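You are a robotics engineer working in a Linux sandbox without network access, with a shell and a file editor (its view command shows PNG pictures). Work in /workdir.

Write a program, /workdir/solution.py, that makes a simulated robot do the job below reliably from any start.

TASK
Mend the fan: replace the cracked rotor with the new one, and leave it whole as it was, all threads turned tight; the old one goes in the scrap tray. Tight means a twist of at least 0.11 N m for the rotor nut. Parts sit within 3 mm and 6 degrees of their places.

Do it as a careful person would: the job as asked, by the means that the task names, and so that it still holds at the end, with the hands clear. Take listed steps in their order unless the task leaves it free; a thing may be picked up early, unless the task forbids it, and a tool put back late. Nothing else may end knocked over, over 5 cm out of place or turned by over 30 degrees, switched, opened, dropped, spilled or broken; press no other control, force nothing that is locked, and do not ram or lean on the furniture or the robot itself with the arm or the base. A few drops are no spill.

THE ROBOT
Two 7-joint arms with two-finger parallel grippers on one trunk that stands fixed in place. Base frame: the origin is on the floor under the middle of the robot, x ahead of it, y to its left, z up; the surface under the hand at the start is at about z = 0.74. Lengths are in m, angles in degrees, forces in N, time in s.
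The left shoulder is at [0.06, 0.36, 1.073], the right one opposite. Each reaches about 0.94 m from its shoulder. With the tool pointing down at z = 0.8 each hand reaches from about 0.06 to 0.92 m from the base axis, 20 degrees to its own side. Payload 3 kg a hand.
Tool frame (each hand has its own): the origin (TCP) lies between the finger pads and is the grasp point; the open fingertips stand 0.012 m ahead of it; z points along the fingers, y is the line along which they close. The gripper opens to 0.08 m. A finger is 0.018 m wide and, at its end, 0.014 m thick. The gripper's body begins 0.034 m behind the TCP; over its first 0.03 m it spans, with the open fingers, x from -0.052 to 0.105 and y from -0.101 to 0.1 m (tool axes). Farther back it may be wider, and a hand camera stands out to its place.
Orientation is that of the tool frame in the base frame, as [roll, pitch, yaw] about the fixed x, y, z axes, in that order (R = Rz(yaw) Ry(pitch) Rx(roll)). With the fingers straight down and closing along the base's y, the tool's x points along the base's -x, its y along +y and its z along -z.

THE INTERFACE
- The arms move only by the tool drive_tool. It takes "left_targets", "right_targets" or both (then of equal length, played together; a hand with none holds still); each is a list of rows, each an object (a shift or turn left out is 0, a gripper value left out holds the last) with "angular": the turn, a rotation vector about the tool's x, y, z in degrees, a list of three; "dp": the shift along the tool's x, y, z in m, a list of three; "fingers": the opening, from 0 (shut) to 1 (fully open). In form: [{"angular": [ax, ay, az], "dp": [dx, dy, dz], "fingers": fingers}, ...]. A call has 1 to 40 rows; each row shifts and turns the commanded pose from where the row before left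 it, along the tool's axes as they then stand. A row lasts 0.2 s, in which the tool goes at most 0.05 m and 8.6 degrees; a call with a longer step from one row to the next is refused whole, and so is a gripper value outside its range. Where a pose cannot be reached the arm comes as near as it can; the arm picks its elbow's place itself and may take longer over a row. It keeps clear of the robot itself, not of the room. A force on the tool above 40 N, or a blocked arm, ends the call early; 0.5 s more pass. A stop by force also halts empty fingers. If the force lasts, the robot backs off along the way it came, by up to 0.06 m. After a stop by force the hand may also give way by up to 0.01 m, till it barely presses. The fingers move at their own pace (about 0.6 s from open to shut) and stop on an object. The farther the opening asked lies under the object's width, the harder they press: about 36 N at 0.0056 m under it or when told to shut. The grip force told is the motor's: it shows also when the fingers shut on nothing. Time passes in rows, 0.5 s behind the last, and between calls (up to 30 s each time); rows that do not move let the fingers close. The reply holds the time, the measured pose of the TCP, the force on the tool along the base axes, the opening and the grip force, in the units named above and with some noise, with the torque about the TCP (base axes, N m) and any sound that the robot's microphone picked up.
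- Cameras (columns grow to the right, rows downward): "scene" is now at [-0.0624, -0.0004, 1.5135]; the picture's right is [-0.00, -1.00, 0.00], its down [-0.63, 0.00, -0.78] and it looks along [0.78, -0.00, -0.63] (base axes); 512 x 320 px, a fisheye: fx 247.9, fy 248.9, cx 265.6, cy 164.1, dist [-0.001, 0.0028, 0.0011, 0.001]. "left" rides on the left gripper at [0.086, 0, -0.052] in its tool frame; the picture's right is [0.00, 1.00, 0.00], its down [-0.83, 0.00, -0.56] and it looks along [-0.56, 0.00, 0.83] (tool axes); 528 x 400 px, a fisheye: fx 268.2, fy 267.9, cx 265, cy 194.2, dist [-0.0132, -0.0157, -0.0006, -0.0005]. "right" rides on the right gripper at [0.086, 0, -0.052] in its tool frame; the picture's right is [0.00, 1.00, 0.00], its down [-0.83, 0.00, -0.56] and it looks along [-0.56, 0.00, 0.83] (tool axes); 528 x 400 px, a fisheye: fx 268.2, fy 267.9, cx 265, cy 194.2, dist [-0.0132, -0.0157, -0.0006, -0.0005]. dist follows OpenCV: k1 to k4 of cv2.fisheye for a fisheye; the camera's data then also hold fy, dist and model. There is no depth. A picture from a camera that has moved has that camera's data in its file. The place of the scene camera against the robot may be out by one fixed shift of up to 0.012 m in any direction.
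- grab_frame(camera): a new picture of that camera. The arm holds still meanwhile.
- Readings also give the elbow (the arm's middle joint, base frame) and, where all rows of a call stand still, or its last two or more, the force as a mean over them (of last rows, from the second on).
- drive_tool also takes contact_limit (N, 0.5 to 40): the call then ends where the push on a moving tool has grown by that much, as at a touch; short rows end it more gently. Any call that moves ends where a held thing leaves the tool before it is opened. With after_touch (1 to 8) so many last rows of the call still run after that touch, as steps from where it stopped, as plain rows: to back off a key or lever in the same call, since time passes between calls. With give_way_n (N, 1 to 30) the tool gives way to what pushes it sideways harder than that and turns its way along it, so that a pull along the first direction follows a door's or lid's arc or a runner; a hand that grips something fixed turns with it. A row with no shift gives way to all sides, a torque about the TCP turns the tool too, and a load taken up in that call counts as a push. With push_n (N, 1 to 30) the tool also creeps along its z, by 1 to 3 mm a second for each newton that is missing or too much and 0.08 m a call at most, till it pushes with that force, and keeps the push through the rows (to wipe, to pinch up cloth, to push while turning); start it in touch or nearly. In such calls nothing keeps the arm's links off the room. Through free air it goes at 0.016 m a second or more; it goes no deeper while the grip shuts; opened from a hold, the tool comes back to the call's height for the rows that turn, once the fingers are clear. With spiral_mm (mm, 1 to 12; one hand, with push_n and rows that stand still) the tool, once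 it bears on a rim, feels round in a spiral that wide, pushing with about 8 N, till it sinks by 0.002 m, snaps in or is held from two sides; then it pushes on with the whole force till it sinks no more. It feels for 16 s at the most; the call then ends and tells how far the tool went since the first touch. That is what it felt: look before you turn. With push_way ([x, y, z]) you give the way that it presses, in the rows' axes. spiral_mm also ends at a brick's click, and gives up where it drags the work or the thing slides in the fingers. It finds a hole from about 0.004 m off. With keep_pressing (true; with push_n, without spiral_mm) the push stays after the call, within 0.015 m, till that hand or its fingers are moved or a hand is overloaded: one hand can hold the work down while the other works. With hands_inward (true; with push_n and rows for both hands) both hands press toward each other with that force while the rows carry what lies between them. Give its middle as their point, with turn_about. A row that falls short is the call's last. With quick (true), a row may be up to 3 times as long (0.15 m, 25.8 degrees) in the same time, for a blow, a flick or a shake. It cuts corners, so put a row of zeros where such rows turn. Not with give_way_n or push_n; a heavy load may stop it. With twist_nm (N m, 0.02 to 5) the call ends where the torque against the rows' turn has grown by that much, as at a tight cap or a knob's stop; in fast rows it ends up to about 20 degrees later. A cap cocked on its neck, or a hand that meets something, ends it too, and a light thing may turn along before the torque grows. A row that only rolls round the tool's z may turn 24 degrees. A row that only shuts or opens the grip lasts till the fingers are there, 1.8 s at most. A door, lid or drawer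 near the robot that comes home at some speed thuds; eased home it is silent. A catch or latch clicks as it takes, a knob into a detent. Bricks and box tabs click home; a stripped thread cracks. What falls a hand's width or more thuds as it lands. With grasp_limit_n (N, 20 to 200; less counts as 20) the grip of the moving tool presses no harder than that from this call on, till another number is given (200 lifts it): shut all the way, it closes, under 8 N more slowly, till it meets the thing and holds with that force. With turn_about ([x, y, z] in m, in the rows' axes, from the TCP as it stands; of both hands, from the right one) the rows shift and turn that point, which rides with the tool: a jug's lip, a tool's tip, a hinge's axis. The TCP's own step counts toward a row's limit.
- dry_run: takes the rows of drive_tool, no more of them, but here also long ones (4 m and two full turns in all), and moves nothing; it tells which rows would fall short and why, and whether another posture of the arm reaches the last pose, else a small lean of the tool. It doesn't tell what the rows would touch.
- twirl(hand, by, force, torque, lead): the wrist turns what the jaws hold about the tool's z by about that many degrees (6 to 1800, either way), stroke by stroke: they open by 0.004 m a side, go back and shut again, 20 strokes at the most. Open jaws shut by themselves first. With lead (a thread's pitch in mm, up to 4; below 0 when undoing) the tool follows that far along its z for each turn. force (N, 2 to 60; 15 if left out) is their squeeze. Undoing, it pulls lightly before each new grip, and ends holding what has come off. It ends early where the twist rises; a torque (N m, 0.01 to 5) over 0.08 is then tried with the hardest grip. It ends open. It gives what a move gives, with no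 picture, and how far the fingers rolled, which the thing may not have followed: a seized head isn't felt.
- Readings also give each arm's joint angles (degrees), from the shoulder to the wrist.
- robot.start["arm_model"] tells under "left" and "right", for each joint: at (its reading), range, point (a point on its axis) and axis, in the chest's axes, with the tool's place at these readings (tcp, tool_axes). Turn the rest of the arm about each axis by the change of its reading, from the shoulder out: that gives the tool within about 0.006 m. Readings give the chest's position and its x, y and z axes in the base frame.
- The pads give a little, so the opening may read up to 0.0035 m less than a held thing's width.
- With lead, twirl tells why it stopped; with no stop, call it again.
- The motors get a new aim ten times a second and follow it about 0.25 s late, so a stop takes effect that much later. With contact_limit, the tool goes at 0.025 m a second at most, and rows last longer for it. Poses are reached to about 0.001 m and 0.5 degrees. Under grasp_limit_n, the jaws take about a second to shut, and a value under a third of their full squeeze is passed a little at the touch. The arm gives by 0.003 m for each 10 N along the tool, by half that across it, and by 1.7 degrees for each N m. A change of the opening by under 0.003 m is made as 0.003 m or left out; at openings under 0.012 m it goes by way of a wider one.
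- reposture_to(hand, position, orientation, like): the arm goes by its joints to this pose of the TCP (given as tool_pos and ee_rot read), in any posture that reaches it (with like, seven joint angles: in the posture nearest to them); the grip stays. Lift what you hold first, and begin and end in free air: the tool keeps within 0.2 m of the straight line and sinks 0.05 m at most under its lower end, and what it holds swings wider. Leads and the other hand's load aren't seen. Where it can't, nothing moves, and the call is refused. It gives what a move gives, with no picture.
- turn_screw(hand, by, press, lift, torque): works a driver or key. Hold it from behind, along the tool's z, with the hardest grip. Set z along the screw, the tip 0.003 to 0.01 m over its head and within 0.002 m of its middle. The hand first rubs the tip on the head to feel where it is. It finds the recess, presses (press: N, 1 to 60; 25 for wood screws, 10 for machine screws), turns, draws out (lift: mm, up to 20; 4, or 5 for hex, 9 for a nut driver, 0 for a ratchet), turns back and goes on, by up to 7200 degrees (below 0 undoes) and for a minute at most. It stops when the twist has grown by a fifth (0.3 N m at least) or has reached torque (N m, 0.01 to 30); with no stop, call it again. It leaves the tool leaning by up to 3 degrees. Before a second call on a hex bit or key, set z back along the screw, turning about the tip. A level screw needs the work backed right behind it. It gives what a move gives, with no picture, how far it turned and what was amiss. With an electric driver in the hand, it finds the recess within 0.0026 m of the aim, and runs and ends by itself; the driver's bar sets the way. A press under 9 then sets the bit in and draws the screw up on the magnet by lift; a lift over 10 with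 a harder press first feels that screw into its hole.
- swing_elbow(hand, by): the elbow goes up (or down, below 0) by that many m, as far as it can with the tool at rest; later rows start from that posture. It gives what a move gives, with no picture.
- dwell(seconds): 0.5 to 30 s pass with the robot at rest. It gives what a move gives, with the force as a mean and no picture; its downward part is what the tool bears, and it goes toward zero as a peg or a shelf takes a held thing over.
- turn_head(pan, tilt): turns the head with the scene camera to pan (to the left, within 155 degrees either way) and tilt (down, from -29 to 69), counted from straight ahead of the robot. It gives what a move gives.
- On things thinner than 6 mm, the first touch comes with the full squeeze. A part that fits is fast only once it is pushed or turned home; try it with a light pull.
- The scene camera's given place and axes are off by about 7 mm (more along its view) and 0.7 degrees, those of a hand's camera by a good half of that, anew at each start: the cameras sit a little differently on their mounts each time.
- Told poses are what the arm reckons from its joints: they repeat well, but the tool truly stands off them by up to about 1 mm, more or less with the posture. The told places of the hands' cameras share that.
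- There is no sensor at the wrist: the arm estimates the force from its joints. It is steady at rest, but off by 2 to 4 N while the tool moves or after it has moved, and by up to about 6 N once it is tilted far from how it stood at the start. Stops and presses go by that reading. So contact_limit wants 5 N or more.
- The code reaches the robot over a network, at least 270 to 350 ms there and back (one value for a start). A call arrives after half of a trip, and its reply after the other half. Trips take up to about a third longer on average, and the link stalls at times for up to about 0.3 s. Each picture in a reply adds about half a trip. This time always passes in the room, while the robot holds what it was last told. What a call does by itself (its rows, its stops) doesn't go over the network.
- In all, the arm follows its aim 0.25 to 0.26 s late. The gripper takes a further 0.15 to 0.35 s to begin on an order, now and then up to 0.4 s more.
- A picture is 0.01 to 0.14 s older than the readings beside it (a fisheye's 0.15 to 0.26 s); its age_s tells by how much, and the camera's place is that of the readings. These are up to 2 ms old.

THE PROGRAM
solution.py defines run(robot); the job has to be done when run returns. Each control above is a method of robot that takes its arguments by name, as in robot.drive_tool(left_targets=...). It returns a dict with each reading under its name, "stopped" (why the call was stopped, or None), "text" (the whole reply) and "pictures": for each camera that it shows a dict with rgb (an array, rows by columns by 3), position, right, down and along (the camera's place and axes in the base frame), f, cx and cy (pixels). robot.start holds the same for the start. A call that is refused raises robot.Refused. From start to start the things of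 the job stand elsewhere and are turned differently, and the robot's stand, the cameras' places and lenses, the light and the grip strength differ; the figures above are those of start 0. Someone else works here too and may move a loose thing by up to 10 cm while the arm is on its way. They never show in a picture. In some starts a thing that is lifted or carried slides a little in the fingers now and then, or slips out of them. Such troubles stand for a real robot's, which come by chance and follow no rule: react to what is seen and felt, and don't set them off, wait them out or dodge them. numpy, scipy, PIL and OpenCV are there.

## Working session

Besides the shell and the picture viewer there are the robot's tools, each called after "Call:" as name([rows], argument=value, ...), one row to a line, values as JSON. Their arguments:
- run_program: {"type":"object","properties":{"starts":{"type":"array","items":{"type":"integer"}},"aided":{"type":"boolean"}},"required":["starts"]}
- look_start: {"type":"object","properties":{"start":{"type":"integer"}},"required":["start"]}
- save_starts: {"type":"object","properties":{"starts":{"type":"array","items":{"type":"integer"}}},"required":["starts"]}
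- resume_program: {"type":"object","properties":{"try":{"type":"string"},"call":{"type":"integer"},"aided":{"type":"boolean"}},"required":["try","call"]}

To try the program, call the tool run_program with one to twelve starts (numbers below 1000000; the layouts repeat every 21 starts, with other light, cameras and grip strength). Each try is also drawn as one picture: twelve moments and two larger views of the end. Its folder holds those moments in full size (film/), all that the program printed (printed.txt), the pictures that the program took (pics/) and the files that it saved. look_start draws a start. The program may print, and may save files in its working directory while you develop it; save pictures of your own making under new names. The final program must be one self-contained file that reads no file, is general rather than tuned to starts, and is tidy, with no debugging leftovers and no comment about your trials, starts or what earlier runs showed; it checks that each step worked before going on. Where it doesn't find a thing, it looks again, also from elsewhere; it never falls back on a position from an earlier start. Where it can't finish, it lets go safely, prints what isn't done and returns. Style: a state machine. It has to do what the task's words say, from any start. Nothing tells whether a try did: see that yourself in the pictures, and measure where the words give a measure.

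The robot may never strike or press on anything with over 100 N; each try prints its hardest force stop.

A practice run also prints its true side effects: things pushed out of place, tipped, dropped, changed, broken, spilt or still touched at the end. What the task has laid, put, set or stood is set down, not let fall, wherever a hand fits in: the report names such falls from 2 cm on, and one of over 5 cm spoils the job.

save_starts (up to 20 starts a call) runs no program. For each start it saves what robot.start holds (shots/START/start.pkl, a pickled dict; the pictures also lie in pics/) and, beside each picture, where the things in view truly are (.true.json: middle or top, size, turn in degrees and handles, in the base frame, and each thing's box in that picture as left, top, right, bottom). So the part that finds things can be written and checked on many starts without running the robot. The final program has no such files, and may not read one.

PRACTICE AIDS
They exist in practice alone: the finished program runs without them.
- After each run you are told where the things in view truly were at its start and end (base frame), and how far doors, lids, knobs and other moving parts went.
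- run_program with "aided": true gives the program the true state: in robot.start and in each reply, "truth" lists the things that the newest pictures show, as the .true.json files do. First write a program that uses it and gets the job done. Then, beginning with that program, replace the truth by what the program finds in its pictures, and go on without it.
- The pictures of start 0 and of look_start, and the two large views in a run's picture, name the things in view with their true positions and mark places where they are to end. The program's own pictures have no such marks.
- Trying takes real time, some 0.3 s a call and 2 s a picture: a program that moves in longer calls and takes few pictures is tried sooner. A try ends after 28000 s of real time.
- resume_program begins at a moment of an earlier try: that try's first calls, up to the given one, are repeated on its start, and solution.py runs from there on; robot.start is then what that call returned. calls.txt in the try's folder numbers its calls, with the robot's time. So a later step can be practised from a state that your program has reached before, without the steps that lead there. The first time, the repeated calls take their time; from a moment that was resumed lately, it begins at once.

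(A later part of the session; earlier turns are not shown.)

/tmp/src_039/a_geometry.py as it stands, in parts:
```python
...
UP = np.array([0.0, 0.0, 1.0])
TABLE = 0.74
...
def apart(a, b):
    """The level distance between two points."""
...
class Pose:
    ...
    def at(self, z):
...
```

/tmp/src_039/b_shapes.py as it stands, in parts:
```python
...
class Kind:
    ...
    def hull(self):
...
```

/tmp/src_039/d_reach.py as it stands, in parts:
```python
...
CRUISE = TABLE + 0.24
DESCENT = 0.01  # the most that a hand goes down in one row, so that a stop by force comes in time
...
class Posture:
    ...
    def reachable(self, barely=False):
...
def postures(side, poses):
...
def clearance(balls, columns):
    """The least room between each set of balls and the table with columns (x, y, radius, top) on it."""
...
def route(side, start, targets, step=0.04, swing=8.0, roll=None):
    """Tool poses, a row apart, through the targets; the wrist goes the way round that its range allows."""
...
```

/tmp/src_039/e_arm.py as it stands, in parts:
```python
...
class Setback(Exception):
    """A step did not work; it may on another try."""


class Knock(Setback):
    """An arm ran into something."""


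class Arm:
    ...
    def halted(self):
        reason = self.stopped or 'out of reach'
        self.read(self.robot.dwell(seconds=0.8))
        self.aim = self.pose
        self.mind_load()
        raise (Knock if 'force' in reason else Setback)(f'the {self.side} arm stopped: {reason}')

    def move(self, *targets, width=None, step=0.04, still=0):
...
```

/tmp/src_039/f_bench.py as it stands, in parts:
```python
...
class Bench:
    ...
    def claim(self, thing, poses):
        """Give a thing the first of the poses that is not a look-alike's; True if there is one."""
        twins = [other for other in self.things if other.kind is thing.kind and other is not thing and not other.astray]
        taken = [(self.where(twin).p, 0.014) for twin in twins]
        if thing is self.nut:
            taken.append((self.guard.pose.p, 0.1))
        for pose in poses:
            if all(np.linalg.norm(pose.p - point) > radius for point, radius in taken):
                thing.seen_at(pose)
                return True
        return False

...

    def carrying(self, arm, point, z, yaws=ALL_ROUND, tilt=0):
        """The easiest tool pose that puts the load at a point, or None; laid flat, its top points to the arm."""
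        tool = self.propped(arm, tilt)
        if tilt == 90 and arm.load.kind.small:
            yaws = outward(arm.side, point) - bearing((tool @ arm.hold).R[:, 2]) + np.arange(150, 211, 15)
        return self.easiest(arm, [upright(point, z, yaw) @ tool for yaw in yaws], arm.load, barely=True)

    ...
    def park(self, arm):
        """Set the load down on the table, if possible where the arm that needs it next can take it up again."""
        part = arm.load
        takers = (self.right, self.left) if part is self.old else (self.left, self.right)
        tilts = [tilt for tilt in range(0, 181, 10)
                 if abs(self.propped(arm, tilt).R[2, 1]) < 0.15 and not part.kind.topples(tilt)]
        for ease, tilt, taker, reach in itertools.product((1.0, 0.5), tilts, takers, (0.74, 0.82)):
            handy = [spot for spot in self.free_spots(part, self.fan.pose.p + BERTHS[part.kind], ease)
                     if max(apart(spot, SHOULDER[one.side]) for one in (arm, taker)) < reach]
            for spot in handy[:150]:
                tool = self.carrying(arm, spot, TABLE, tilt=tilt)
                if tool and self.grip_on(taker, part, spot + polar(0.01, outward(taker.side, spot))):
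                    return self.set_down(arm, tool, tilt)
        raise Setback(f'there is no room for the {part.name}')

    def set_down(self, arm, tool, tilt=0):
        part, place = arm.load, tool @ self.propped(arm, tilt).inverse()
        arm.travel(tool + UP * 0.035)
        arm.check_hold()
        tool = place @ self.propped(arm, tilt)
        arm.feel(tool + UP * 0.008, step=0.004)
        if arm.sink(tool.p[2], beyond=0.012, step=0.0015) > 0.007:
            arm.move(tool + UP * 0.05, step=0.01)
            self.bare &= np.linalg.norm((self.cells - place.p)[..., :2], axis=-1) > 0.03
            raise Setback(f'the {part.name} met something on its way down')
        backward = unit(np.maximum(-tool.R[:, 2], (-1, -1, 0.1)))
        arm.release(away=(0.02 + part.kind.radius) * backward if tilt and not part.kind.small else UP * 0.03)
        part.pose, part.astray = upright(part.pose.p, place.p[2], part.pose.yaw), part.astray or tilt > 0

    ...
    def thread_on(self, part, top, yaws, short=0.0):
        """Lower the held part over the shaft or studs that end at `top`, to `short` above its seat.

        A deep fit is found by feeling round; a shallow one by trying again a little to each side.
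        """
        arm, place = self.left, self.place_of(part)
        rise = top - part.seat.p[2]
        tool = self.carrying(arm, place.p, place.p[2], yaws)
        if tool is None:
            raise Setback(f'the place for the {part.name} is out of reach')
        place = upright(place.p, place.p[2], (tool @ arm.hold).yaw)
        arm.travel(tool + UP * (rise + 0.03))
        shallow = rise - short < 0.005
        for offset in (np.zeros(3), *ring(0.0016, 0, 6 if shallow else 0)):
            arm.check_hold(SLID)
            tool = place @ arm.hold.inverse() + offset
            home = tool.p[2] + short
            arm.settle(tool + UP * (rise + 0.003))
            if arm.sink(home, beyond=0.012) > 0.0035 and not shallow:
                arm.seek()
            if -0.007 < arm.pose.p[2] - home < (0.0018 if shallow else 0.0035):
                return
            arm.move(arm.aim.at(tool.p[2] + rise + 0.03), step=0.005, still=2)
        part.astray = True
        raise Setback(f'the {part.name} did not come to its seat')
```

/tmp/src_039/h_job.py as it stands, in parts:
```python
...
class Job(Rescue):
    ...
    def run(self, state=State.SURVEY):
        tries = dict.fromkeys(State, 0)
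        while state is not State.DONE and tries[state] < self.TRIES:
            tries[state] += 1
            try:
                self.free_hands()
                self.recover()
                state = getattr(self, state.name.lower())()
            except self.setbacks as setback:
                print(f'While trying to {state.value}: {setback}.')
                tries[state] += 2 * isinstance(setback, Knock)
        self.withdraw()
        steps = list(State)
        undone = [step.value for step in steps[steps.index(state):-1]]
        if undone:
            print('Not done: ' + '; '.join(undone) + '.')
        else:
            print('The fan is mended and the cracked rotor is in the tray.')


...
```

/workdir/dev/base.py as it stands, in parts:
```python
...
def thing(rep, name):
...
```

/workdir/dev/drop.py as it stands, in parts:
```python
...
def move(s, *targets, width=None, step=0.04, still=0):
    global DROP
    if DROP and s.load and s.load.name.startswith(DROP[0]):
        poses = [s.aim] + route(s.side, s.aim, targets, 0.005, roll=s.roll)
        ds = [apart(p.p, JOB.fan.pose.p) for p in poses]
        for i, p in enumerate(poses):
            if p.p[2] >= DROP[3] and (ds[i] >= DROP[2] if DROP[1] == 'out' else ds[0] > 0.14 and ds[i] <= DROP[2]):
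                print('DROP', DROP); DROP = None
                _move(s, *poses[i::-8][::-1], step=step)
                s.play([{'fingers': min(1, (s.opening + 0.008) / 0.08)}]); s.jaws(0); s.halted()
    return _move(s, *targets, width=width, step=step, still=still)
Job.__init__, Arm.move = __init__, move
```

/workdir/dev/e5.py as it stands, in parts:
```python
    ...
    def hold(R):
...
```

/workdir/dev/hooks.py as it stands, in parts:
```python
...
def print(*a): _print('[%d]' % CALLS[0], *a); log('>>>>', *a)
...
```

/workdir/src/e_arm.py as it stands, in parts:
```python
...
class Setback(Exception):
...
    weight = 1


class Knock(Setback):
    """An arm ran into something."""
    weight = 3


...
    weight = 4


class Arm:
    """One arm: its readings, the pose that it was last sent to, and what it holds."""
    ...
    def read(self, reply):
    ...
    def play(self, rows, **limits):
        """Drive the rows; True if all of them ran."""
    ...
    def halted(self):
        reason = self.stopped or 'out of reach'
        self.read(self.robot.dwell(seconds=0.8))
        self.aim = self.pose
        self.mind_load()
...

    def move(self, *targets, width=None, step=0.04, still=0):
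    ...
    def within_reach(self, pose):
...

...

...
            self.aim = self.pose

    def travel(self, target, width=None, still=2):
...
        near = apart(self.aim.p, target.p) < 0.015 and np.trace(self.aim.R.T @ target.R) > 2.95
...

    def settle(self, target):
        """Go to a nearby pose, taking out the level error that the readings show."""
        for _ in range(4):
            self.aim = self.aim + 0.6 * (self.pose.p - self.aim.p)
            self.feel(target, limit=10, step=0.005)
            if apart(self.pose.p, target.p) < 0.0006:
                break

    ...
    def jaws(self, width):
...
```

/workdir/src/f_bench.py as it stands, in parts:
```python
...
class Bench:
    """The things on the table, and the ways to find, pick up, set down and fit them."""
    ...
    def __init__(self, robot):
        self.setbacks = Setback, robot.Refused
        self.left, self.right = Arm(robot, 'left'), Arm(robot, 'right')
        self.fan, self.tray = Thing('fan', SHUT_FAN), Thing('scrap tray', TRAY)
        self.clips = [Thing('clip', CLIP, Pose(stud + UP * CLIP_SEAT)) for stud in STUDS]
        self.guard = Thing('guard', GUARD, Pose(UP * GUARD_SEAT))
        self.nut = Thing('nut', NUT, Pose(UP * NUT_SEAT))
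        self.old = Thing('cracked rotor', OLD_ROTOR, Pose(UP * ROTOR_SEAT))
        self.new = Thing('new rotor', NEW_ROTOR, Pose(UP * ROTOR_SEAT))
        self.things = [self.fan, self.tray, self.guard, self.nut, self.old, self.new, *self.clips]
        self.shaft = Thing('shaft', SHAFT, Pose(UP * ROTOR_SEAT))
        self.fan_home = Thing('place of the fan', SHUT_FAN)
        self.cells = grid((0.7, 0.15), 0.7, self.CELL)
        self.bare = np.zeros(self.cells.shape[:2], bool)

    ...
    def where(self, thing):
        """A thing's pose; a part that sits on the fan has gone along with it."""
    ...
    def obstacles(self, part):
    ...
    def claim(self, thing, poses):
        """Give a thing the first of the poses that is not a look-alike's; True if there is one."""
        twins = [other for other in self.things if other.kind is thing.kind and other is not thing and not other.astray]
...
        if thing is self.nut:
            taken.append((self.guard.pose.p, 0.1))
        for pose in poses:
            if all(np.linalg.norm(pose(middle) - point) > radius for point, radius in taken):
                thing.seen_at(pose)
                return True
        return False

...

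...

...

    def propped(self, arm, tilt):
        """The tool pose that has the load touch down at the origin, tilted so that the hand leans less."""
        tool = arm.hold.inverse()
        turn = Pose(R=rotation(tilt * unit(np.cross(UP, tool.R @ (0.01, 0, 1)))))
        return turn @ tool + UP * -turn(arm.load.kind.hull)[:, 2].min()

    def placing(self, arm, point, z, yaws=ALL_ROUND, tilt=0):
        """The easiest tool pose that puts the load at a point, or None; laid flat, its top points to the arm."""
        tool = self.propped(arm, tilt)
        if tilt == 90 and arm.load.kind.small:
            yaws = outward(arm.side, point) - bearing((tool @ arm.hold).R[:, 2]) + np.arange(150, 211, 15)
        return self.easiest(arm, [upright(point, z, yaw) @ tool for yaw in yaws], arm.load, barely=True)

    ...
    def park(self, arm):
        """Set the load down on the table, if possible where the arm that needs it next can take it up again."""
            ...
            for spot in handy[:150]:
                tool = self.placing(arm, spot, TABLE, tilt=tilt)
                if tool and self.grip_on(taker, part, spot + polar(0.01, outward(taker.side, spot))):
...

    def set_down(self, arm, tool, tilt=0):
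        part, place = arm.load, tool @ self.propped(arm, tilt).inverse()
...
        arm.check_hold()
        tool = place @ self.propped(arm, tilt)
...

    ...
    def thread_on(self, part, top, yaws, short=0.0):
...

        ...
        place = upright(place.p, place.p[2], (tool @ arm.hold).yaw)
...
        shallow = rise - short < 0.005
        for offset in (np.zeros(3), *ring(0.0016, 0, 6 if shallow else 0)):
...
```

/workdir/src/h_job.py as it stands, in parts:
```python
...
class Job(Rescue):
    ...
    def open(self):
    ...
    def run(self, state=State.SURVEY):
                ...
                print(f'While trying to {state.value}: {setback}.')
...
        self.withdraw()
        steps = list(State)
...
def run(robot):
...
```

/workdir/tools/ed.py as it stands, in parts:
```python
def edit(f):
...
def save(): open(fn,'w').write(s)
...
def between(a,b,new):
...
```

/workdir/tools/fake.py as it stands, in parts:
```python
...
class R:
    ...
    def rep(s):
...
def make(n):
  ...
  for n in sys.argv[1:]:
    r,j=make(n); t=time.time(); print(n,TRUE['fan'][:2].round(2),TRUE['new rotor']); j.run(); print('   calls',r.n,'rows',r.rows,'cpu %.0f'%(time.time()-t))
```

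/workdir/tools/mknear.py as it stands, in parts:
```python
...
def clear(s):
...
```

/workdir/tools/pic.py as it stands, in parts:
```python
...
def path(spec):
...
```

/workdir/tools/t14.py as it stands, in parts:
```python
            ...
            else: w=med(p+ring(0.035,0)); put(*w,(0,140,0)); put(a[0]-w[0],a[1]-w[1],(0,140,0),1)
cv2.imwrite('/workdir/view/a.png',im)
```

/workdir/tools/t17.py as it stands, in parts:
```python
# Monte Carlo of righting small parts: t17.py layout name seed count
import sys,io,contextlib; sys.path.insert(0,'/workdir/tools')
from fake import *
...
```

View /workdir/runs/036_start151/film.png

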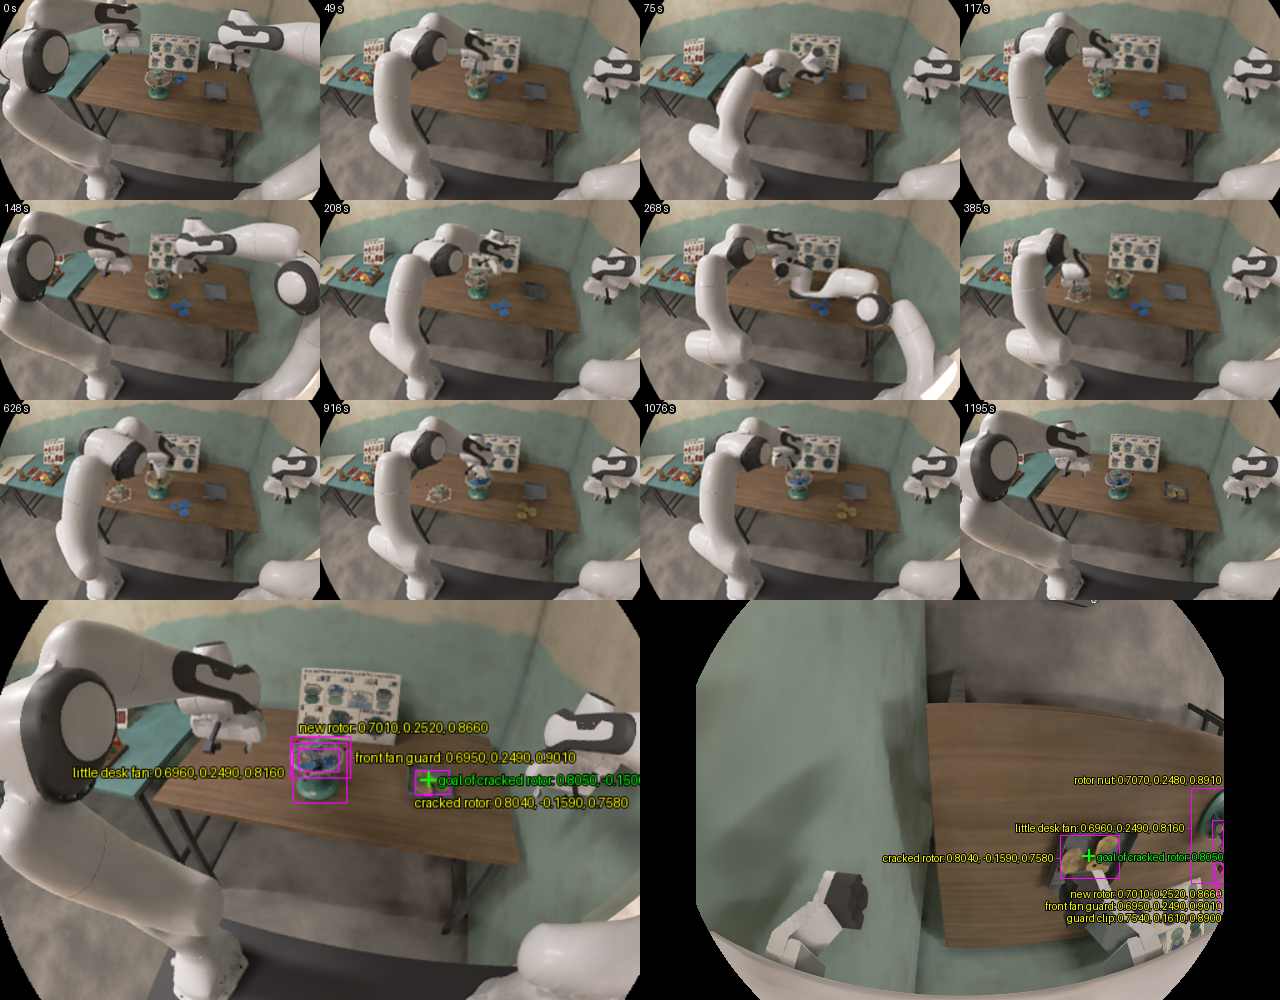

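```bash
cd /workdir && cp -r src /tmp/src_039 && cat > /tmp/e.py <<'E'
exec(open('/workdir/tools/ed.py').read())
edit('src/e_arm.py')
rep('''    """A step did not work; it may on another try."""


class Knock(Setback):
    """An arm ran into something."""
''','''    """A step did not work; it may on another try. It counts as `weight` tries."""
    weight = 1


class Knock(Setback):
    """An arm ran into something."""
    weight = 3


class Loss(Setback):
    """A part is nowhere to be seen on the table."""
    weight = 4
''')
rep('''        raise (Knock if 'force' in reason else Setback)(f'the {self.side} arm stopped: {reason}')
''','''        knocked = 'force' in reason or 'blocked' in reason
        raise (Knock if knocked else Setback)(f'the {self.side} arm stopped: {reason}')
''')
between('''    def travel(self, target''','''    def settle(''','''    def safe_height(self, target):
        """A height at which the hand clears everything on the table on its way to a pose."""
        return CRUISE + 0.15 * (1 + max(self.aim.R[2, 2], target.R[2, 2]))

    def follow(self, way, width=None, step=0.04, still=2):
        """Go through the poses, and go on from where the hand is if it has fallen short of the last."""
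        self.move(*way, width=width, step=step, still=still)
        if still and np.linalg.norm(self.pose.p - self.aim.p) > 0.0035:
            self.aim = self.pose

    def travel(self, target, width=None, still=2):
        """Go to a pose, by way of a safe height unless it is close by."""
        near = apart(self.aim.p, target.p) < 0.015 and np.trace(self.aim.R.T @ target.R) > 2.95
        overhead = [self.within_reach(pose.at(max(pose.p[2], self.safe_height(target)))) for pose in (self.aim, target)]
        self.follow([target] if near else [*overhead, target], width, still=still)

''')
edit('src/f_bench.py')
rep('''        taken = [(self.where(twin).p, 0.014) for twin in twins]
''','''        middle = UP * thing.kind.height / 2
        taken = [(self.where(twin)(middle), 0.014) for twin in twins]
''')
rep('''np.linalg.norm(pose.p - point) > radius''','''np.linalg.norm(pose(middle) - point) > radius''')
rep('''    def propped(self, arm, tilt):
''','''    def lowest_height(self, arm, tool, ceiling):
        """How low the hand and its load may pass a place."""
        heights = np.arange(ceiling, TABLE, -0.005)
        stand = postures(arm.side, [tool.at(z) for z in heights])
        load = stand.p[:, None] + arm.hold(arm.load.kind.hull[::3]) @ tool.R.T
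        balls = np.concatenate([stand.balls(forearm_radius=0.075), np.pad(load, ((0, 0), (0, 0), (0, 1)))], axis=1)
        free = (clearance(balls, self.obstacles(arm.load)) > 0.022) & (load[..., 2].min(axis=1) > TABLE + 0.055)
        return heights[np.logical_and.accumulate(free) & stand.reachable(barely=True)].min(initial=ceiling)

    def carry(self, arm, target):
        """Take the load to a pose slowly, and no higher than need be, so that a fall would do the least harm."""
        track = [arm.aim, *route(arm.side, arm.aim, [target], step=0.007, swing=5.0, roll=arm.roll)]
        least = np.array([self.lowest_height(arm, tool, arm.safe_height(target)) for tool in track])
        least[[0, -1]] = np.maximum(least[[0, -1]], (arm.aim.p[2], target.p[2]))
        rows = np.arange(len(track))
        heights = (least - DESCENT * np.abs(rows[:, None] - rows)).max(axis=1)
        arm.follow([*(arm.within_reach(tool.at(z)) for tool, z in zip(track, heights)), target], step=0.014)

    def propped(self, arm, tilt):
''')
rep('''        arm.travel(tool + UP * 0.035)
''','''        self.carry(arm, tool + UP * 0.035)
''')
rep('''        arm.travel(tool + UP * (rise + 0.03))
''','''        self.carry(arm, tool + UP * (rise + 0.03))
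''')
s=s.replace('self.carrying(','self.placing(').replace('def carrying(','def placing('); save()
edit('src/h_job.py')
s=s.replace('self.carrying(','self.placing('); save()
rep('''                tries[state] += 2 * isinstance(setback, Knock)
''','''                tries[state] += setback.weight - 1
''')
E
python3 /tmp/e.py && tools/build.sh && cat > tools/t18.py <<'E'
import sys; sys.path.insert(0,'/workdir/tools')
from fake import *
import fake
Bench.set_down=fake._sd
_f=Arm.follow; W=[]
def f(s,way,*a,**k):
    if len(way)>3: W.append((s.load.name,np.array([(p@s.hold).p for p in [s.aim]+way])))
    _f(s,way,*a,**k)
Arm.follow=f; ims=[]
for n in sys.argv[1:]:
    r,j=make(n); t=time.time(); W.clear(); j.run(); print(n,'calls',r.n,'rows',r.rows,'cpu %.0f'%(time.time()-t))
    im=np.full((220,900,3),255,np.uint8); c=j.fan.pose.p
    P=lambda y,z:np.column_stack([450+800*np.asarray(y),215-800*np.asarray(z)]).astype(np.int32)
    cv2.polylines(im,[P([-.088,-.088,-.021,-.021,.021,.021,.088,.088],[0,.169,.172,.184,.184,.172,.169,0])],True,(150,150,150))
    for name,p in W: cv2.polylines(im,[P(p[:,1]-c[1],p[:,2]-TABLE)],False,{'clip':(0,0,255),'nut':(0,0,0),'guard':(0,160,0),'new rotor':(255,0,0)}.get(name,(0,160,200)))
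    cv2.putText(im,n,(5,20),0,0.6,(0,0,0)); ims.append(im)
cv2.imwrite('/workdir/view/a.png',np.vstack(ims))
E
OMP_NUM_THREADS=1 python3 tools/t18.py 0 4 6 13 | cut -c1-200
```

```text
1730 solution.py
dry 22 dry 20 dry 26 The fan is mended and the cracked rotor is in the tray.
0 calls 201 rows 2178 cpu 16
dry 24 dry 25 dry 28 The fan is mended and the cracked rotor is in the tray.
4 calls 226 rows 2323 cpu 14
dry 31 dry 22 dry 26 The fan is mended and the cracked rotor is in the tray.
6 calls 191 rows 2132 cpu 13
dry 26 dry 25 dry 26 The fan is mended and the cracked rotor is in the tray.
13 calls 198 rows 2078 cpu 10
```

View /workdir/view/a.png

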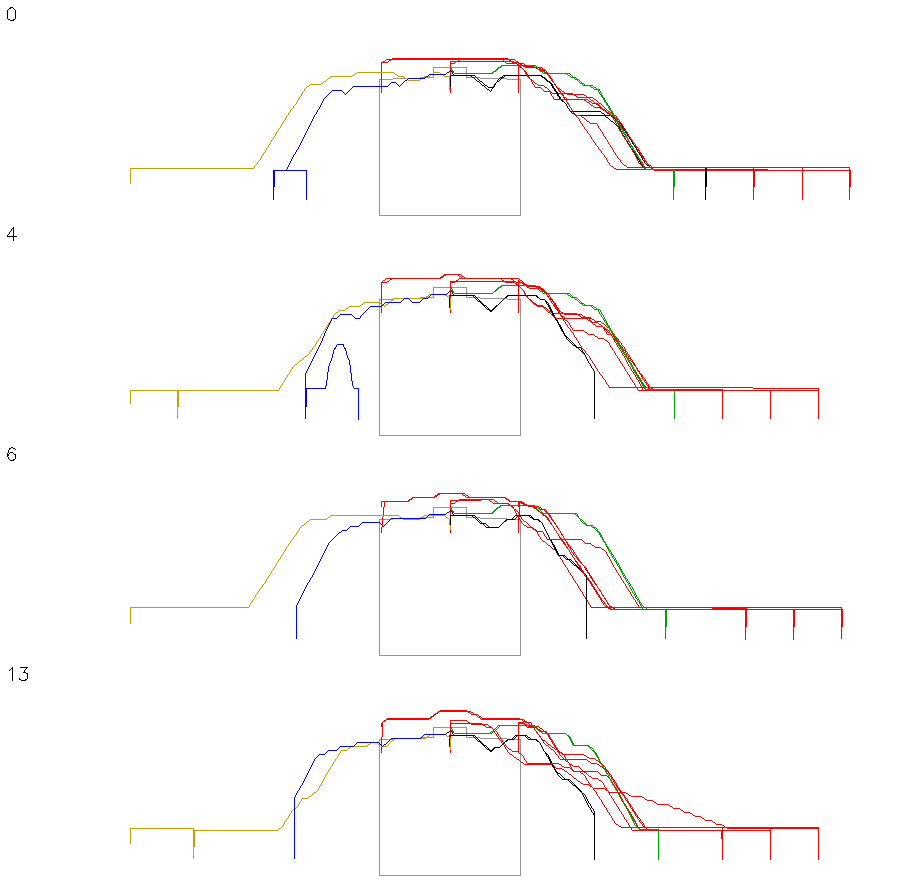

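```bash
cd /workdir && cat > /tmp/e.py <<'E'
exec(open('/workdir/tools/ed.py').read())
edit('src/f_bench.py')
rep('''        rows = np.arange(len(track))
        heights = (least - DESCENT''','''        arch = np.minimum(np.maximum.accumulate(least), np.maximum.accumulate(least[::-1])[::-1])
        rows = np.arange(len(track))
        heights = (arch - DESCENT''')
edit('src/h_job.py')
rep('''setback.weight - 1''','''getattr(setback, 'weight', 1) - 1''')
E
python3 /tmp/e.py && python3 - <<'E'
s=open('/workdir/tools/mkdrop.py').read()
a=s.index("        poses = [s.aim]"); b=s.index("    return _move")
s=s[:a]+'''        poses = route(s.side, s.aim, targets, step, roll=s.roll)
        ds = [apart(p.p, JOB.fan.pose.p) for p in poses]
        for i, p in enumerate(poses):
            if len(poses) > 12 and p.p[2] >= DROP[3] and (ds[0] < 0.11 and ds[i] >= DROP[2] if DROP[1] == 'out' else ds[0] > 0.14 and ds[i] <= DROP[2]):
                print('DROP', DROP); DROP = None
                rows = s.rows(targets, step)[:i + 4]; rows[max(0, i - 1)]['fingers'] = min(1, (s.opening + 0.005) / 0.08)
                s.play(rows[:-30]); s.play(rows[-30:]); s.jaws(0); s.halted()
'''+s[b:]
open('/workdir/tools/mkdrop.py','w').write(s)
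E
tools/build.sh && export OMP_NUM_THREADS=1 OPENBLAS_NUM_THREADS=1 && (timeout 400 python3 tools/t17.py 15 clip 5 25 > /tmp/a0.txt & (python3 tools/fake.py 2 15 11 | cut -c1-400; timeout 300 python3 tools/t16.py 0 13 | cut -c1-200) > /tmp/a1.txt & wait); grep -c OK /tmp/a0.txt; grep unreach /tmp/a0.txt; cat /tmp/a1.txt
python3 tools/mkdrop.py 0:clip:out:0.14:0.7 13:clip:out:0.18:0.7 15:clip:out:0.3:0.7 4:clip:out:0.12:0.7 22:clip:out:0.16:0.7 3:clip:in:0.15:0.7 27:nut:out:0.12:0.7 25:nut:in:0.14:0.7 5:guard:out:0.2:0.7 34:guard:out:0.15:0.7 11:clip:in:0.2:0.7 36:new:in:0.17:0.7 && EXTRA=dev/drop.py tools/build.sh dev
```

```text
1731 solution.py
19
2 [0.71 0.1 ] [0.755, -0.098, 0.754]
   r new rotor [-0.11 -0.21] ;dry 29    l clip [0.07 0.43] ;dry 19    l clip [0.05 0.49] ;dry 27    l clip [0.01 0.43] ;   l guard [-0.07  0.29] ;   l nut [0.07 0.31] ;   r cracked rotor [ 0.1 -0.4] ;The fan is mended and the cracked rotor is in the tray.
   calls 201 rows 2187 cpu 16
15 [0.76 0.2 ] [0.716, -0.016, 0.754]
dry 23    l clip [-0.02  0.45] ;dry 22    l clip [-0.    0.39] ;dry 26    l clip [0.02 0.33] ;   l guard [-0.08  0.23] ;   l nut [-0.06  0.37] ;   l cracked rotor [-0.12 -0.37] ;   r cracked rotor [ 0.09 -0.4 ] ;The fan is mended and the cracked rotor is in the tray.
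   calls 200 rows 2117 cpu 13
11 [0.76 0.15] [0.804, -0.042, 0.754]
   r new rotor [-0.12 -0.22] ;dry 29    l clip [0.   0.44] ;dry 20    l clip [0.02 0.38] ;dry 26    l clip [-0.02  0.5 ] ;   l guard [-0.08  0.28] ;   l nut [0.02 0.18] ;   r cracked rotor [ 0.09 -0.4 ] ;The fan is mended and the cracked rotor is in the tray.
   calls 203 rows 2177 cpu 14
   r new rotor [-0.11 -0.22] ;dry 22    l clip [0.05 0.44] ;dry 20    l clip [0.03 0.5 ] ;dry 26    l clip [0.07 0.38] ;

   grip left guard 0.023 [0.668 0.551 0.785] z [-0.159 -0.9   -0.407] x [-0.071 -0.401  0.914]    l guard [-0.07  0.28] tilt 40 tool [0.59 0.48 0.86] z [ 0.68 -0.68 -0.28];cpu 1

   grip left guard 0.023 [0.744 0.479 0.785] z [ 0.587 -0.7   -0.407] x [ 0.261 -0.312  0.914]    l guard [-0.07  0.28] tilt 40 tool [0.59 0.48 0.86] z [ 0.68 -0.68 -0.28];cpu 1

   grip left guard 0.023 [0.575 0.697 0.785] z [ 0.312 -0.858 -0.407] x [ 0.139 -0.382  0.914]    l guard [-0.07  0.28] tilt 40 tool [0.59 0.48 0.86] z [ 0.68 -0.68 -0.28];cpu 1
dry 26    l clip [-0.02  0.4 ] ;dry 25    l clip [0.   0.34] ;dry 26    l clip [-0.06  0.46] ;

   grip left guard 0.023 [0.718 0.651 0.785] z [-0.087 -0.492 -0.866] x [-0.15  -0.853  0.5  ]    l guard [-0.1   0.26] tilt 50 tool [0.6  0.54 0.89] z [ 0.85 -0.49  0.17];cpu 2

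   grip left guard 0.023 [0.794 0.579 0.785] z [ 0.557 -0.663 -0.5  ] x [ 0.321 -0.383  0.866]    l guard [-0.1   0.26] tilt 40 tool [0.59 0.55 0.86] z [ 0.85 -0.49 -0.17];cpu 2

   grip left guard 0.023 [0.625 0.797 0.785] z [ 0.254 -0.698 -0.669] x [ 0.229 -0.629  0.743]    l guard [-0.1   0.26] tilt 40 tool [0.59 0.55 0.86] z [ 0.87 -0.5   0.03];cpu 2
1827 solution.py
```

Call:
run_program(starts=[0,13,15,4,22,3,27,25,5,34,11,36], aided=true)

```text
start 0: the program ran to its end; ended at 1534 s after 469 calls; force stops 0; side effects: none; picture: runs/040_start0/film.png
truly, at the start (base frame, m): new rotor middle [0.751, -0.03, 0.754], turned 89.0 degrees; front fan guard middle [0.699, 0.15, 0.901], turned -90.0 degrees; rotor nut middle [0.71, 0.15, 0.891], turned -90.0 degrees; guard clip middle [0.611, 0.15, 0.89], turned -90.0 degrees; guard clip middle [0.76, 0.064, 0.89], turned -90.0 degrees; guard clip middle [0.76, 0.236, 0.89], turned -90.0 degrees; cracked rotor middle [0.71, 0.143, 0.866], turned -90.0 degrees; scrap tray top [0.805, -0.25, 0.744], turned -90.0 degrees; scrap tray middle [0.805, -0.25, 0.752], turned -90.0 degrees; little desk fan middle [0.699, 0.15, 0.816], turned -90.0 degrees
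truly, at the end (base frame, m): new rotor middle [0.717, 0.156, 0.866], turned 30.0 degrees; front fan guard middle [0.699, 0.152, 0.901], turned -91.0 degrees; rotor nut middle [0.71, 0.152, 0.891], turned 147.0 degrees; guard clip middle [0.611, 0.154, 0.89], turned -86.0 degrees; guard clip middle [0.759, 0.066, 0.89], turned -67.0 degrees; guard clip middle [0.761, 0.237, 0.89], turned 72.0 degrees; cracked rotor middle [0.803, -0.26, 0.758], turned -104.0 degrees; scrap tray top [0.805, -0.25, 0.744], turned -90.0 degrees; little desk fan middle [0.7, 0.152, 0.816], turned -91.0 degrees
[58] DROP ('clip', 'out', 0.14, 0.7)
[62] While trying to pull the clips off: the clip slipped out of the fingers.
[137] While trying to lift the guard off: the guard slipped out of the fingers.
[267] While trying to turn the nut on tight: the nut is no longer where it was.
[386] While trying to press the clips home: the clip slipped out of the fingers.
[469] The fan is mended and the cracked rotor is in the tray.

start 13: the program ran to its end; ended at 1245 s after 394 calls; force stops 0; side effects: none; picture: runs/040_start13/film.png
truly, at the start (base frame, m): new rotor middle [0.745, 0.056, 0.754], turned -79.0 degrees; front fan guard middle [0.749, 0.25, 0.901], turned -90.0 degrees; rotor nut middle [0.76, 0.25, 0.891], turned -90.0 degrees; guard clip middle [0.661, 0.25, 0.89], turned -90.0 degrees; guard clip middle [0.81, 0.164, 0.89], turned -90.0 degrees; guard clip middle [0.81, 0.336, 0.89], turned -90.0 degrees; cracked rotor middle [0.76, 0.243, 0.866], turned -90.0 degrees; scrap tray top [0.855, -0.15, 0.744], turned -90.0 degrees
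truly, at the end (base frame, m): new rotor middle [0.758, 0.241, 0.866], turned -90.0 degrees; front fan guard middle [0.747, 0.248, 0.901], turned -91.0 degrees; rotor nut middle [0.759, 0.248, 0.891], turned 149.0 degrees; guard clip middle [0.66, 0.25, 0.89], turned -84.0 degrees; guard clip middle [0.807, 0.162, 0.89], turned -3.0 degrees; guard clip middle [0.809, 0.334, 0.89], turned 105.0 degrees; cracked rotor middle [0.858, -0.158, 0.758], turned -74.0 degrees; scrap tray top [0.855, -0.15, 0.744], turned -90.0 degrees; little desk fan middle [0.748, 0.249, 0.816], turned -91.0 degrees
[45] DROP ('clip', 'out', 0.18, 0.7)
[49] While trying to pull the clips off: the clip slipped out of the fingers.
[304] While trying to press the clips home: the clip is no longer where it was.
[394] The fan is mended and the cracked rotor is in the tray.

start 15: the program ran to its end; ended at 1341 s after 413 calls; force stops 0; side effects: none; picture: runs/040_start15/film.png
truly, at the start (base frame, m): new rotor middle [0.716, -0.016, 0.754], turned 98.0 degrees; front fan guard middle [0.749, 0.2, 0.901], turned -90.0 degrees; rotor nut middle [0.76, 0.2, 0.891], turned -90.0 degrees; guard clip middle [0.661, 0.2, 0.89], turned -90.0 degrees; guard clip middle [0.81, 0.114, 0.89], turned -90.0 degrees; guard clip middle [0.81, 0.286, 0.89], turned -90.0 degrees; cracked rotor middle [0.76, 0.193, 0.866], turned -90.0 degrees; scrap tray top [0.855, -0.2, 0.744], turned -90.0 degrees; little desk fan middle [0.749, 0.2, 0.816], turned -90.0 degrees
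truly, at the end (base frame, m): new rotor middle [0.753, 0.204, 0.866], turned 150.0 degrees; front fan guard middle [0.749, 0.201, 0.901], turned -90.0 degrees; rotor nut middle [0.76, 0.201, 0.891], turned -22.0 degrees; guard clip middle [0.661, 0.201, 0.89], turned -84.0 degrees; guard clip middle [0.809, 0.115, 0.89], turned -94.0 degrees; guard clip middle [0.81, 0.286, 0.89], turned 72.0 degrees; cracked rotor middle [0.858, -0.194, 0.758], turned 75.0 degrees; scrap tray top [0.855, -0.2, 0.744], turned -90.0 degrees; little desk fan middle [0.749, 0.201, 0.816], turned -90.0 degrees
[42] DROP ('clip', 'out', 0.3, 0.7)
[46] While trying to pull the clips off: the clip slipped out of the fingers.
[413] The fan is mended and the cracked rotor is in the tray.

start 4: the program ran to its end; ended at 1720 s after 547 calls; force stops 0; side effects: none; picture: runs/040_start4/film.png
truly, at the start (base frame, m): new rotor middle [0.896, 0.136, 0.754], turned 177.0 degrees; front fan guard middle [0.699, 0.25, 0.901], turned -90.0 degrees; rotor nut middle [0.71, 0.25, 0.891], turned -90.0 degrees; guard clip middle [0.611, 0.25, 0.89], turned -90.0 degrees; guard clip middle [0.76, 0.164, 0.89], turned -90.0 degrees; guard clip middle [0.76, 0.336, 0.89], turned -90.0 degrees; cracked rotor middle [0.71, 0.243, 0.866], turned -90.0 degrees; scrap tray top [0.805, -0.15, 0.744], turned -90.0 degrees; little desk fan middle [0.699, 0.25, 0.816], turned -90.0 degrees
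truly, at the end (base frame, m): new rotor middle [0.704, 0.253, 0.866], turned 150.0 degrees; front fan guard middle [0.699, 0.249, 0.901], turned -91.0 degrees; rotor nut middle [0.71, 0.249, 0.891], turned -9.0 degrees; guard clip middle [0.611, 0.25, 0.89], turned -86.0 degrees; guard clip middle [0.758, 0.162, 0.89], turned -32.0 degrees; guard clip middle [0.761, 0.334, 0.89], turned 70.0 degrees; cracked rotor middle [0.806, -0.158, 0.758], turned -90.0 degrees; scrap tray top [0.805, -0.15, 0.744], turned -90.0 degrees; little desk fan middle [0.7, 0.249, 0.816], turned -91.0 degrees
[84] DROP ('clip', 'out', 0.12, 0.7)
[88] While trying to pull the clips off: the clip slipped out of the fingers.
[180] While trying to pull the clips off: the clip is lost.
[547] The fan is mended and the cracked rotor is in the tray.

start 22: the program ran to its end; ended at 1467 s after 453 calls; force stops 0; side effects: none; picture: runs/040_start22/film.png
truly, at the start (base frame, m): new rotor middle [0.775, -0.111, 0.754], turned 13.0 degrees; front fan guard middle [0.749, 0.1, 0.901], turned -90.0 degrees; rotor nut middle [0.76, 0.1, 0.891], turned -90.0 degrees; guard clip middle [0.661, 0.1, 0.89], turned -90.0 degrees; guard clip middle [0.81, 0.014, 0.89], turned -90.0 degrees; guard clip middle [0.81, 0.186, 0.89], turned -90.0 degrees; cracked rotor middle [0.76, 0.093, 0.866], turned -90.0 degrees; scrap tray top [0.855, -0.3, 0.744], turned -90.0 degrees; little desk fan middle [0.749, 0.1, 0.816], turned -90.0 degrees
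truly, at the end (base frame, m): new rotor middle [0.767, 0.105, 0.866], turned 29.0 degrees; front fan guard middle [0.749, 0.101, 0.901], turned -92.0 degrees; rotor nut middle [0.76, 0.101, 0.891], turned -26.0 degrees; guard clip middle [0.661, 0.103, 0.89], turned 51.0 degrees; guard clip middle [0.808, 0.014, 0.89], turned -31.0 degrees; guard clip middle [0.812, 0.186, 0.89], turned 82.0 degrees; cracked rotor middle [0.853, -0.31, 0.758], turned -104.0 degrees; scrap tray top [0.855, -0.3, 0.744], turned -90.0 degrees
[59] DROP ('clip', 'out', 0.16, 0.7)
[63] While trying to pull the clips off: the clip slipped out of the fingers.
[156] While trying to pull the clips off: loose parts had to come off, to move the fan away from the clip.
[453] The fan is mended and the cracked rotor is in the tray.

start 3: the program ran to its end; ended at 1320 s after 409 calls; force stops 0; side effects: none; picture: runs/040_start3/film.png
truly, at the start (base frame, m): new rotor middle [0.755, -0.103, 0.754], turned 121.0 degrees; front fan guard middle [0.699, 0.1, 0.901], turned -90.0 degrees; rotor nut middle [0.71, 0.1, 0.891], turned -90.0 degrees; guard clip middle [0.611, 0.1, 0.89], turned -90.0 degrees; guard clip middle [0.76, 0.014, 0.89], turned -90.0 degrees; guard clip middle [0.76, 0.186, 0.89], turned -90.0 degrees; cracked rotor middle [0.71, 0.093, 0.866], turned -90.0 degrees; scrap tray top [0.805, -0.3, 0.744], turned -90.0 degrees; little desk fan middle [0.699, 0.1, 0.816], turned -90.0 degrees
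truly, at the end (base frame, m): new rotor middle [0.701, 0.103, 0.866], turned 144.0 degrees; front fan guard middle [0.696, 0.1, 0.901], turned -96.0 degrees; rotor nut middle [0.707, 0.099, 0.891], turned 162.0 degrees; guard clip middle [0.609, 0.11, 0.89], turned -88.0 degrees; guard clip middle [0.747, 0.008, 0.89], turned 41.0 degrees; guard clip middle [0.766, 0.179, 0.89], turned 35.0 degrees; cracked rotor middle [0.804, -0.307, 0.758], turned -105.0 degrees; scrap tray top [0.805, -0.3, 0.744], turned -90.0 degrees; scrap tray middle [0.805, -0.3, 0.752], turned -90.0 degrees
[273] DROP ('clip', 'in', 0.15, 0.7)
[277] While trying to press the clips home: the clip slipped out of the fingers.
[320] While trying to press the clips home: the clip is no longer where it was.
[409] The fan is mended and the cracked rotor is in the tray.

start 27: the program ran to its end; ended at 1722 s after 543 calls; force stops 0; side effects: none; picture: runs/040_start27/film.png
truly, at the start (base frame, m): new rotor middle [0.695, -0.092, 0.754], turned 88.0 degrees; front fan guard middle [0.749, 0.1, 0.901], turned -90.0 degrees; rotor nut middle [0.76, 0.1, 0.891], turned -90.0 degrees; guard clip middle [0.661, 0.1, 0.89], turned -90.0 degrees; guard clip middle [0.81, 0.014, 0.89], turned -90.0 degrees; guard clip middle [0.81, 0.186, 0.89], turned -90.0 degrees; cracked rotor middle [0.76, 0.093, 0.866], turned -90.0 degrees; scrap tray top [0.855, -0.3, 0.744], turned -90.0 degrees; little desk fan middle [0.749, 0.1, 0.816], turned -90.0 degrees; scrap tray middle [0.855, -0.3, 0.752], turned -90.0 degrees
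truly, at the end (base frame, m): new rotor middle [0.753, 0.103, 0.866], turned 151.0 degrees; front fan guard middle [0.748, 0.099, 0.901], turned -89.0 degrees; rotor nut middle [0.759, 0.1, 0.891], turned 19.0 degrees; guard clip middle [0.66, 0.099, 0.89], turned 113.0 degrees; guard clip middle [0.809, 0.015, 0.89], turned -59.0 degrees; guard clip middle [0.808, 0.186, 0.89], turned -89.0 degrees; cracked rotor middle [0.851, -0.307, 0.758], turned -120.0 degrees; scrap tray top [0.855, -0.3, 0.744], turned -90.0 degrees
[135] DROP ('nut', 'out', 0.12, 0.7)
[138] While trying to take the nut off: the nut slipped out of the fingers.
[193] While trying to put the new rotor on: the new rotor slipped out of the fingers.
[287] While trying to turn the nut on tight: loose parts had to come off, to move the fan away from the nut.
[451] While trying to press the clips home: the clip did not come to its seat.
[543] The fan is mended and the cracked rotor is in the tray.

start 25: the program ran to its end; ended at 1765 s after 578 calls; force stops 0; side effects: none; picture: runs/040_start25/film.png
truly, at the start (base frame, m): new rotor middle [0.896, 0.136, 0.754], turned 177.0 degrees; front fan guard middle [0.699, 0.25, 0.901], turned -90.0 degrees; rotor nut middle [0.71, 0.25, 0.891], turned -90.0 degrees; guard clip middle [0.611, 0.25, 0.89], turned -90.0 degrees; guard clip middle [0.76, 0.164, 0.89], turned -90.0 degrees; guard clip middle [0.76, 0.336, 0.89], turned -90.0 degrees; cracked rotor middle [0.71, 0.243, 0.866], turned -90.0 degrees; scrap tray top [0.805, -0.15, 0.744], turned -90.0 degrees; scrap tray middle [0.805, -0.15, 0.752], turned -90.0 degrees; little desk fan middle [0.699, 0.25, 0.816], turned -90.0 degrees
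truly, at the end (base frame, m): new rotor middle [0.705, 0.253, 0.866], turned 150.0 degrees; front fan guard middle [0.699, 0.249, 0.901], turned -90.0 degrees; rotor nut middle [0.711, 0.25, 0.891], turned -72.0 degrees; guard clip middle [0.612, 0.25, 0.89], turned -83.0 degrees; guard clip middle [0.761, 0.164, 0.89], turned -75.0 degrees; guard clip middle [0.76, 0.336, 0.89], turned 87.0 degrees; cracked rotor middle [0.806, -0.157, 0.758], turned -90.0 degrees; scrap tray top [0.805, -0.15, 0.744], turned -90.0 degrees; little desk fan middle [0.701, 0.25, 0.816], turned -90.0 degrees
[239] DROP ('nut', 'in', 0.14, 0.7)
[242] While trying to turn the nut on tight: the nut slipped out of the fingers.
[289] While trying to turn the nut on tight: loose parts had to come off, to move the fan away from the nut.
[578] The fan is mended and the cracked rotor is in the tray.

start 5: the program ran to its end; ended at 1250 s after 386 calls; force stops 0; side effects: none; picture: runs/040_start5/film.png
truly, at the start (base frame, m): new rotor middle [0.697, 0.005, 0.754], turned -99.0 degrees; front fan guard middle [0.699, 0.2, 0.901], turned -90.0 degrees; rotor nut middle [0.71, 0.2, 0.891], turned -90.0 degrees; guard clip middle [0.611, 0.2, 0.89], turned -90.0 degrees; guard clip middle [0.76, 0.114, 0.89], turned -90.0 degrees; guard clip middle [0.76, 0.286, 0.89], turned -90.0 degrees; cracked rotor middle [0.71, 0.193, 0.866], turned -90.0 degrees; scrap tray top [0.805, -0.2, 0.744], turned -90.0 degrees; little desk fan middle [0.699, 0.2, 0.816], turned -90.0 degrees; scrap tray middle [0.805, -0.2, 0.752], turned -90.0 degrees
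truly, at the end (base frame, m): new rotor middle [0.702, 0.204, 0.866], turned 151.0 degrees; front fan guard middle [0.697, 0.199, 0.901], turned -90.0 degrees; rotor nut middle [0.708, 0.2, 0.891], turned -174.0 degrees; guard clip middle [0.609, 0.199, 0.89], turned -69.0 degrees; guard clip middle [0.758, 0.114, 0.89], turned -64.0 degrees; guard clip middle [0.757, 0.286, 0.89], turned 27.0 degrees; cracked rotor middle [0.797, -0.203, 0.758], turned -165.0 degrees; scrap tray top [0.805, -0.2, 0.744], turned -90.0 degrees; little desk fan middle [0.698, 0.2, 0.816], turned -90.0 degrees
[108] DROP ('guard', 'out', 0.2, 0.7)
[112] While trying to lift the guard off: the guard slipped out of the fingers.
[386] The fan is mended and the cracked rotor is in the tray.

start 34: the program ran to its end; ended at 1443 s after 447 calls; force stops 0; side effects: none; picture: runs/040_start34/film.png
truly, at the start (base frame, m): new rotor middle [0.745, 0.056, 0.754], turned -79.0 degrees; front fan guard middle [0.749, 0.25, 0.901], turned -90.0 degrees; rotor nut middle [0.76, 0.25, 0.891], turned -90.0 degrees; guard clip middle [0.661, 0.25, 0.89], turned -90.0 degrees; guard clip middle [0.81, 0.164, 0.89], turned -90.0 degrees; guard clip middle [0.81, 0.336, 0.89], turned -90.0 degrees; cracked rotor middle [0.76, 0.243, 0.866], turned -90.0 degrees; scrap tray top [0.855, -0.15, 0.744], turned -90.0 degrees; scrap tray middle [0.855, -0.15, 0.752], turned -90.0 degrees; little desk fan middle [0.749, 0.25, 0.816], turned -90.0 degrees
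truly, at the end (base frame, m): new rotor middle [0.754, 0.239, 0.866], turned -95.0 degrees; front fan guard middle [0.743, 0.247, 0.901], turned -95.0 degrees; rotor nut middle [0.755, 0.246, 0.891], turned 163.0 degrees; guard clip middle [0.656, 0.256, 0.89], turned -71.0 degrees; guard clip middle [0.795, 0.156, 0.89], turned -76.0 degrees; guard clip middle [0.813, 0.326, 0.89], turned -114.0 degrees; cracked rotor middle [0.86, -0.156, 0.758], turned -60.0 degrees; scrap tray top [0.855, -0.15, 0.744], turned -90.0 degrees; little desk fan middle [0.744, 0.247, 0.816], turned -96.0 degrees
[110] DROP ('guard', 'out', 0.15, 0.7)
[113] While trying to lift the guard off: the guard slipped out of the fingers.
[406] While trying to lay the cracked rotor in the scrap tray: the cracked rotor slipped out of the fingers.
[447] The fan is mended and the cracked rotor is in the tray.

start 11: the program ran to its end; ended at 1468 s after 441 calls; force stops 0; side effects: none; picture: runs/040_start11/film.png
truly, at the start (base frame, m): new rotor middle [0.804, -0.042, 0.754], turned 179.0 degrees; front fan guard middle [0.749, 0.15, 0.901], turned -90.0 degrees; rotor nut middle [0.76, 0.15, 0.891], turned -90.0 degrees; guard clip middle [0.661, 0.15, 0.89], turned -90.0 degrees; guard clip middle [0.81, 0.064, 0.89], turned -90.0 degrees; guard clip middle [0.81, 0.236, 0.89], turned -90.0 degrees; cracked rotor middle [0.76, 0.143, 0.866], turned -90.0 degrees; scrap tray top [0.855, -0.25, 0.744], turned -90.0 degrees; little desk fan middle [0.749, 0.15, 0.816], turned -90.0 degrees
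truly, at the end (base frame, m): new rotor middle [0.752, 0.152, 0.866], turned 151.0 degrees; front fan guard middle [0.764, 0.159, 0.901], turned 151.0 degrees; rotor nut middle [0.758, 0.149, 0.891], turned 164.0 degrees; guard clip middle [0.659, 0.147, 0.89], turned -83.0 degrees; guard clip middle [0.809, 0.064, 0.89], turned 38.0 degrees; guard clip middle [0.806, 0.235, 0.89], turned 55.0 degrees; cracked rotor middle [0.851, -0.252, 0.758], turned -165.0 degrees; scrap tray top [0.855, -0.25, 0.744], turned -90.0 degrees
[122] While trying to lift the guard off: the guard slipped out of the fingers.
[322] DROP ('clip', 'in', 0.2, 0.7)
[326] While trying to press the clips home: the clip slipped out of the fingers.
[441] The fan is mended and the cracked rotor is in the tray.

start 36: the program ran to its end; ended at 1353 s after 427 calls; force stops 0; side effects: none; picture: runs/040_start36/film.png
truly, at the start (base frame, m): new rotor middle [0.716, -0.016, 0.754], turned 98.0 degrees; front fan guard middle [0.749, 0.2, 0.901], turned -90.0 degrees; rotor nut middle [0.76, 0.2, 0.891], turned -90.0 degrees; guard clip middle [0.661, 0.2, 0.89], turned -90.0 degrees; guard clip middle [0.81, 0.114, 0.89], turned -90.0 degrees; guard clip middle [0.81, 0.286, 0.89], turned -90.0 degrees; cracked rotor middle [0.76, 0.193, 0.866], turned -90.0 degrees; scrap tray top [0.855, -0.2, 0.744], turned -90.0 degrees; little desk fan middle [0.749, 0.2, 0.816], turned -90.0 degrees; scrap tray middle [0.855, -0.2, 0.752], turned -90.0 degrees
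truly, at the end (base frame, m): new rotor middle [0.751, 0.201, 0.866], turned 150.0 degrees; front fan guard middle [0.746, 0.198, 0.901], turned -90.0 degrees; rotor nut middle [0.757, 0.198, 0.891], turned -31.0 degrees; guard clip middle [0.658, 0.199, 0.89], turned -88.0 degrees; guard clip middle [0.806, 0.112, 0.89], turned -76.0 degrees; guard clip middle [0.807, 0.284, 0.89], turned -108.0 degrees; cracked rotor middle [0.858, -0.193, 0.758], turned 75.0 degrees; scrap tray top [0.855, -0.2, 0.744], turned -90.0 degrees; little desk fan middle [0.747, 0.198, 0.816], turned -90.0 degrees
[113] While trying to lift the guard off: the guard slipped out of the fingers.
[207] DROP ('new', 'in', 0.17, 0.7)
[210] While trying to put the new rotor on: the new rotor slipped out of the fingers.
[427] The fan is mended and the cracked rotor is in the tray.
```

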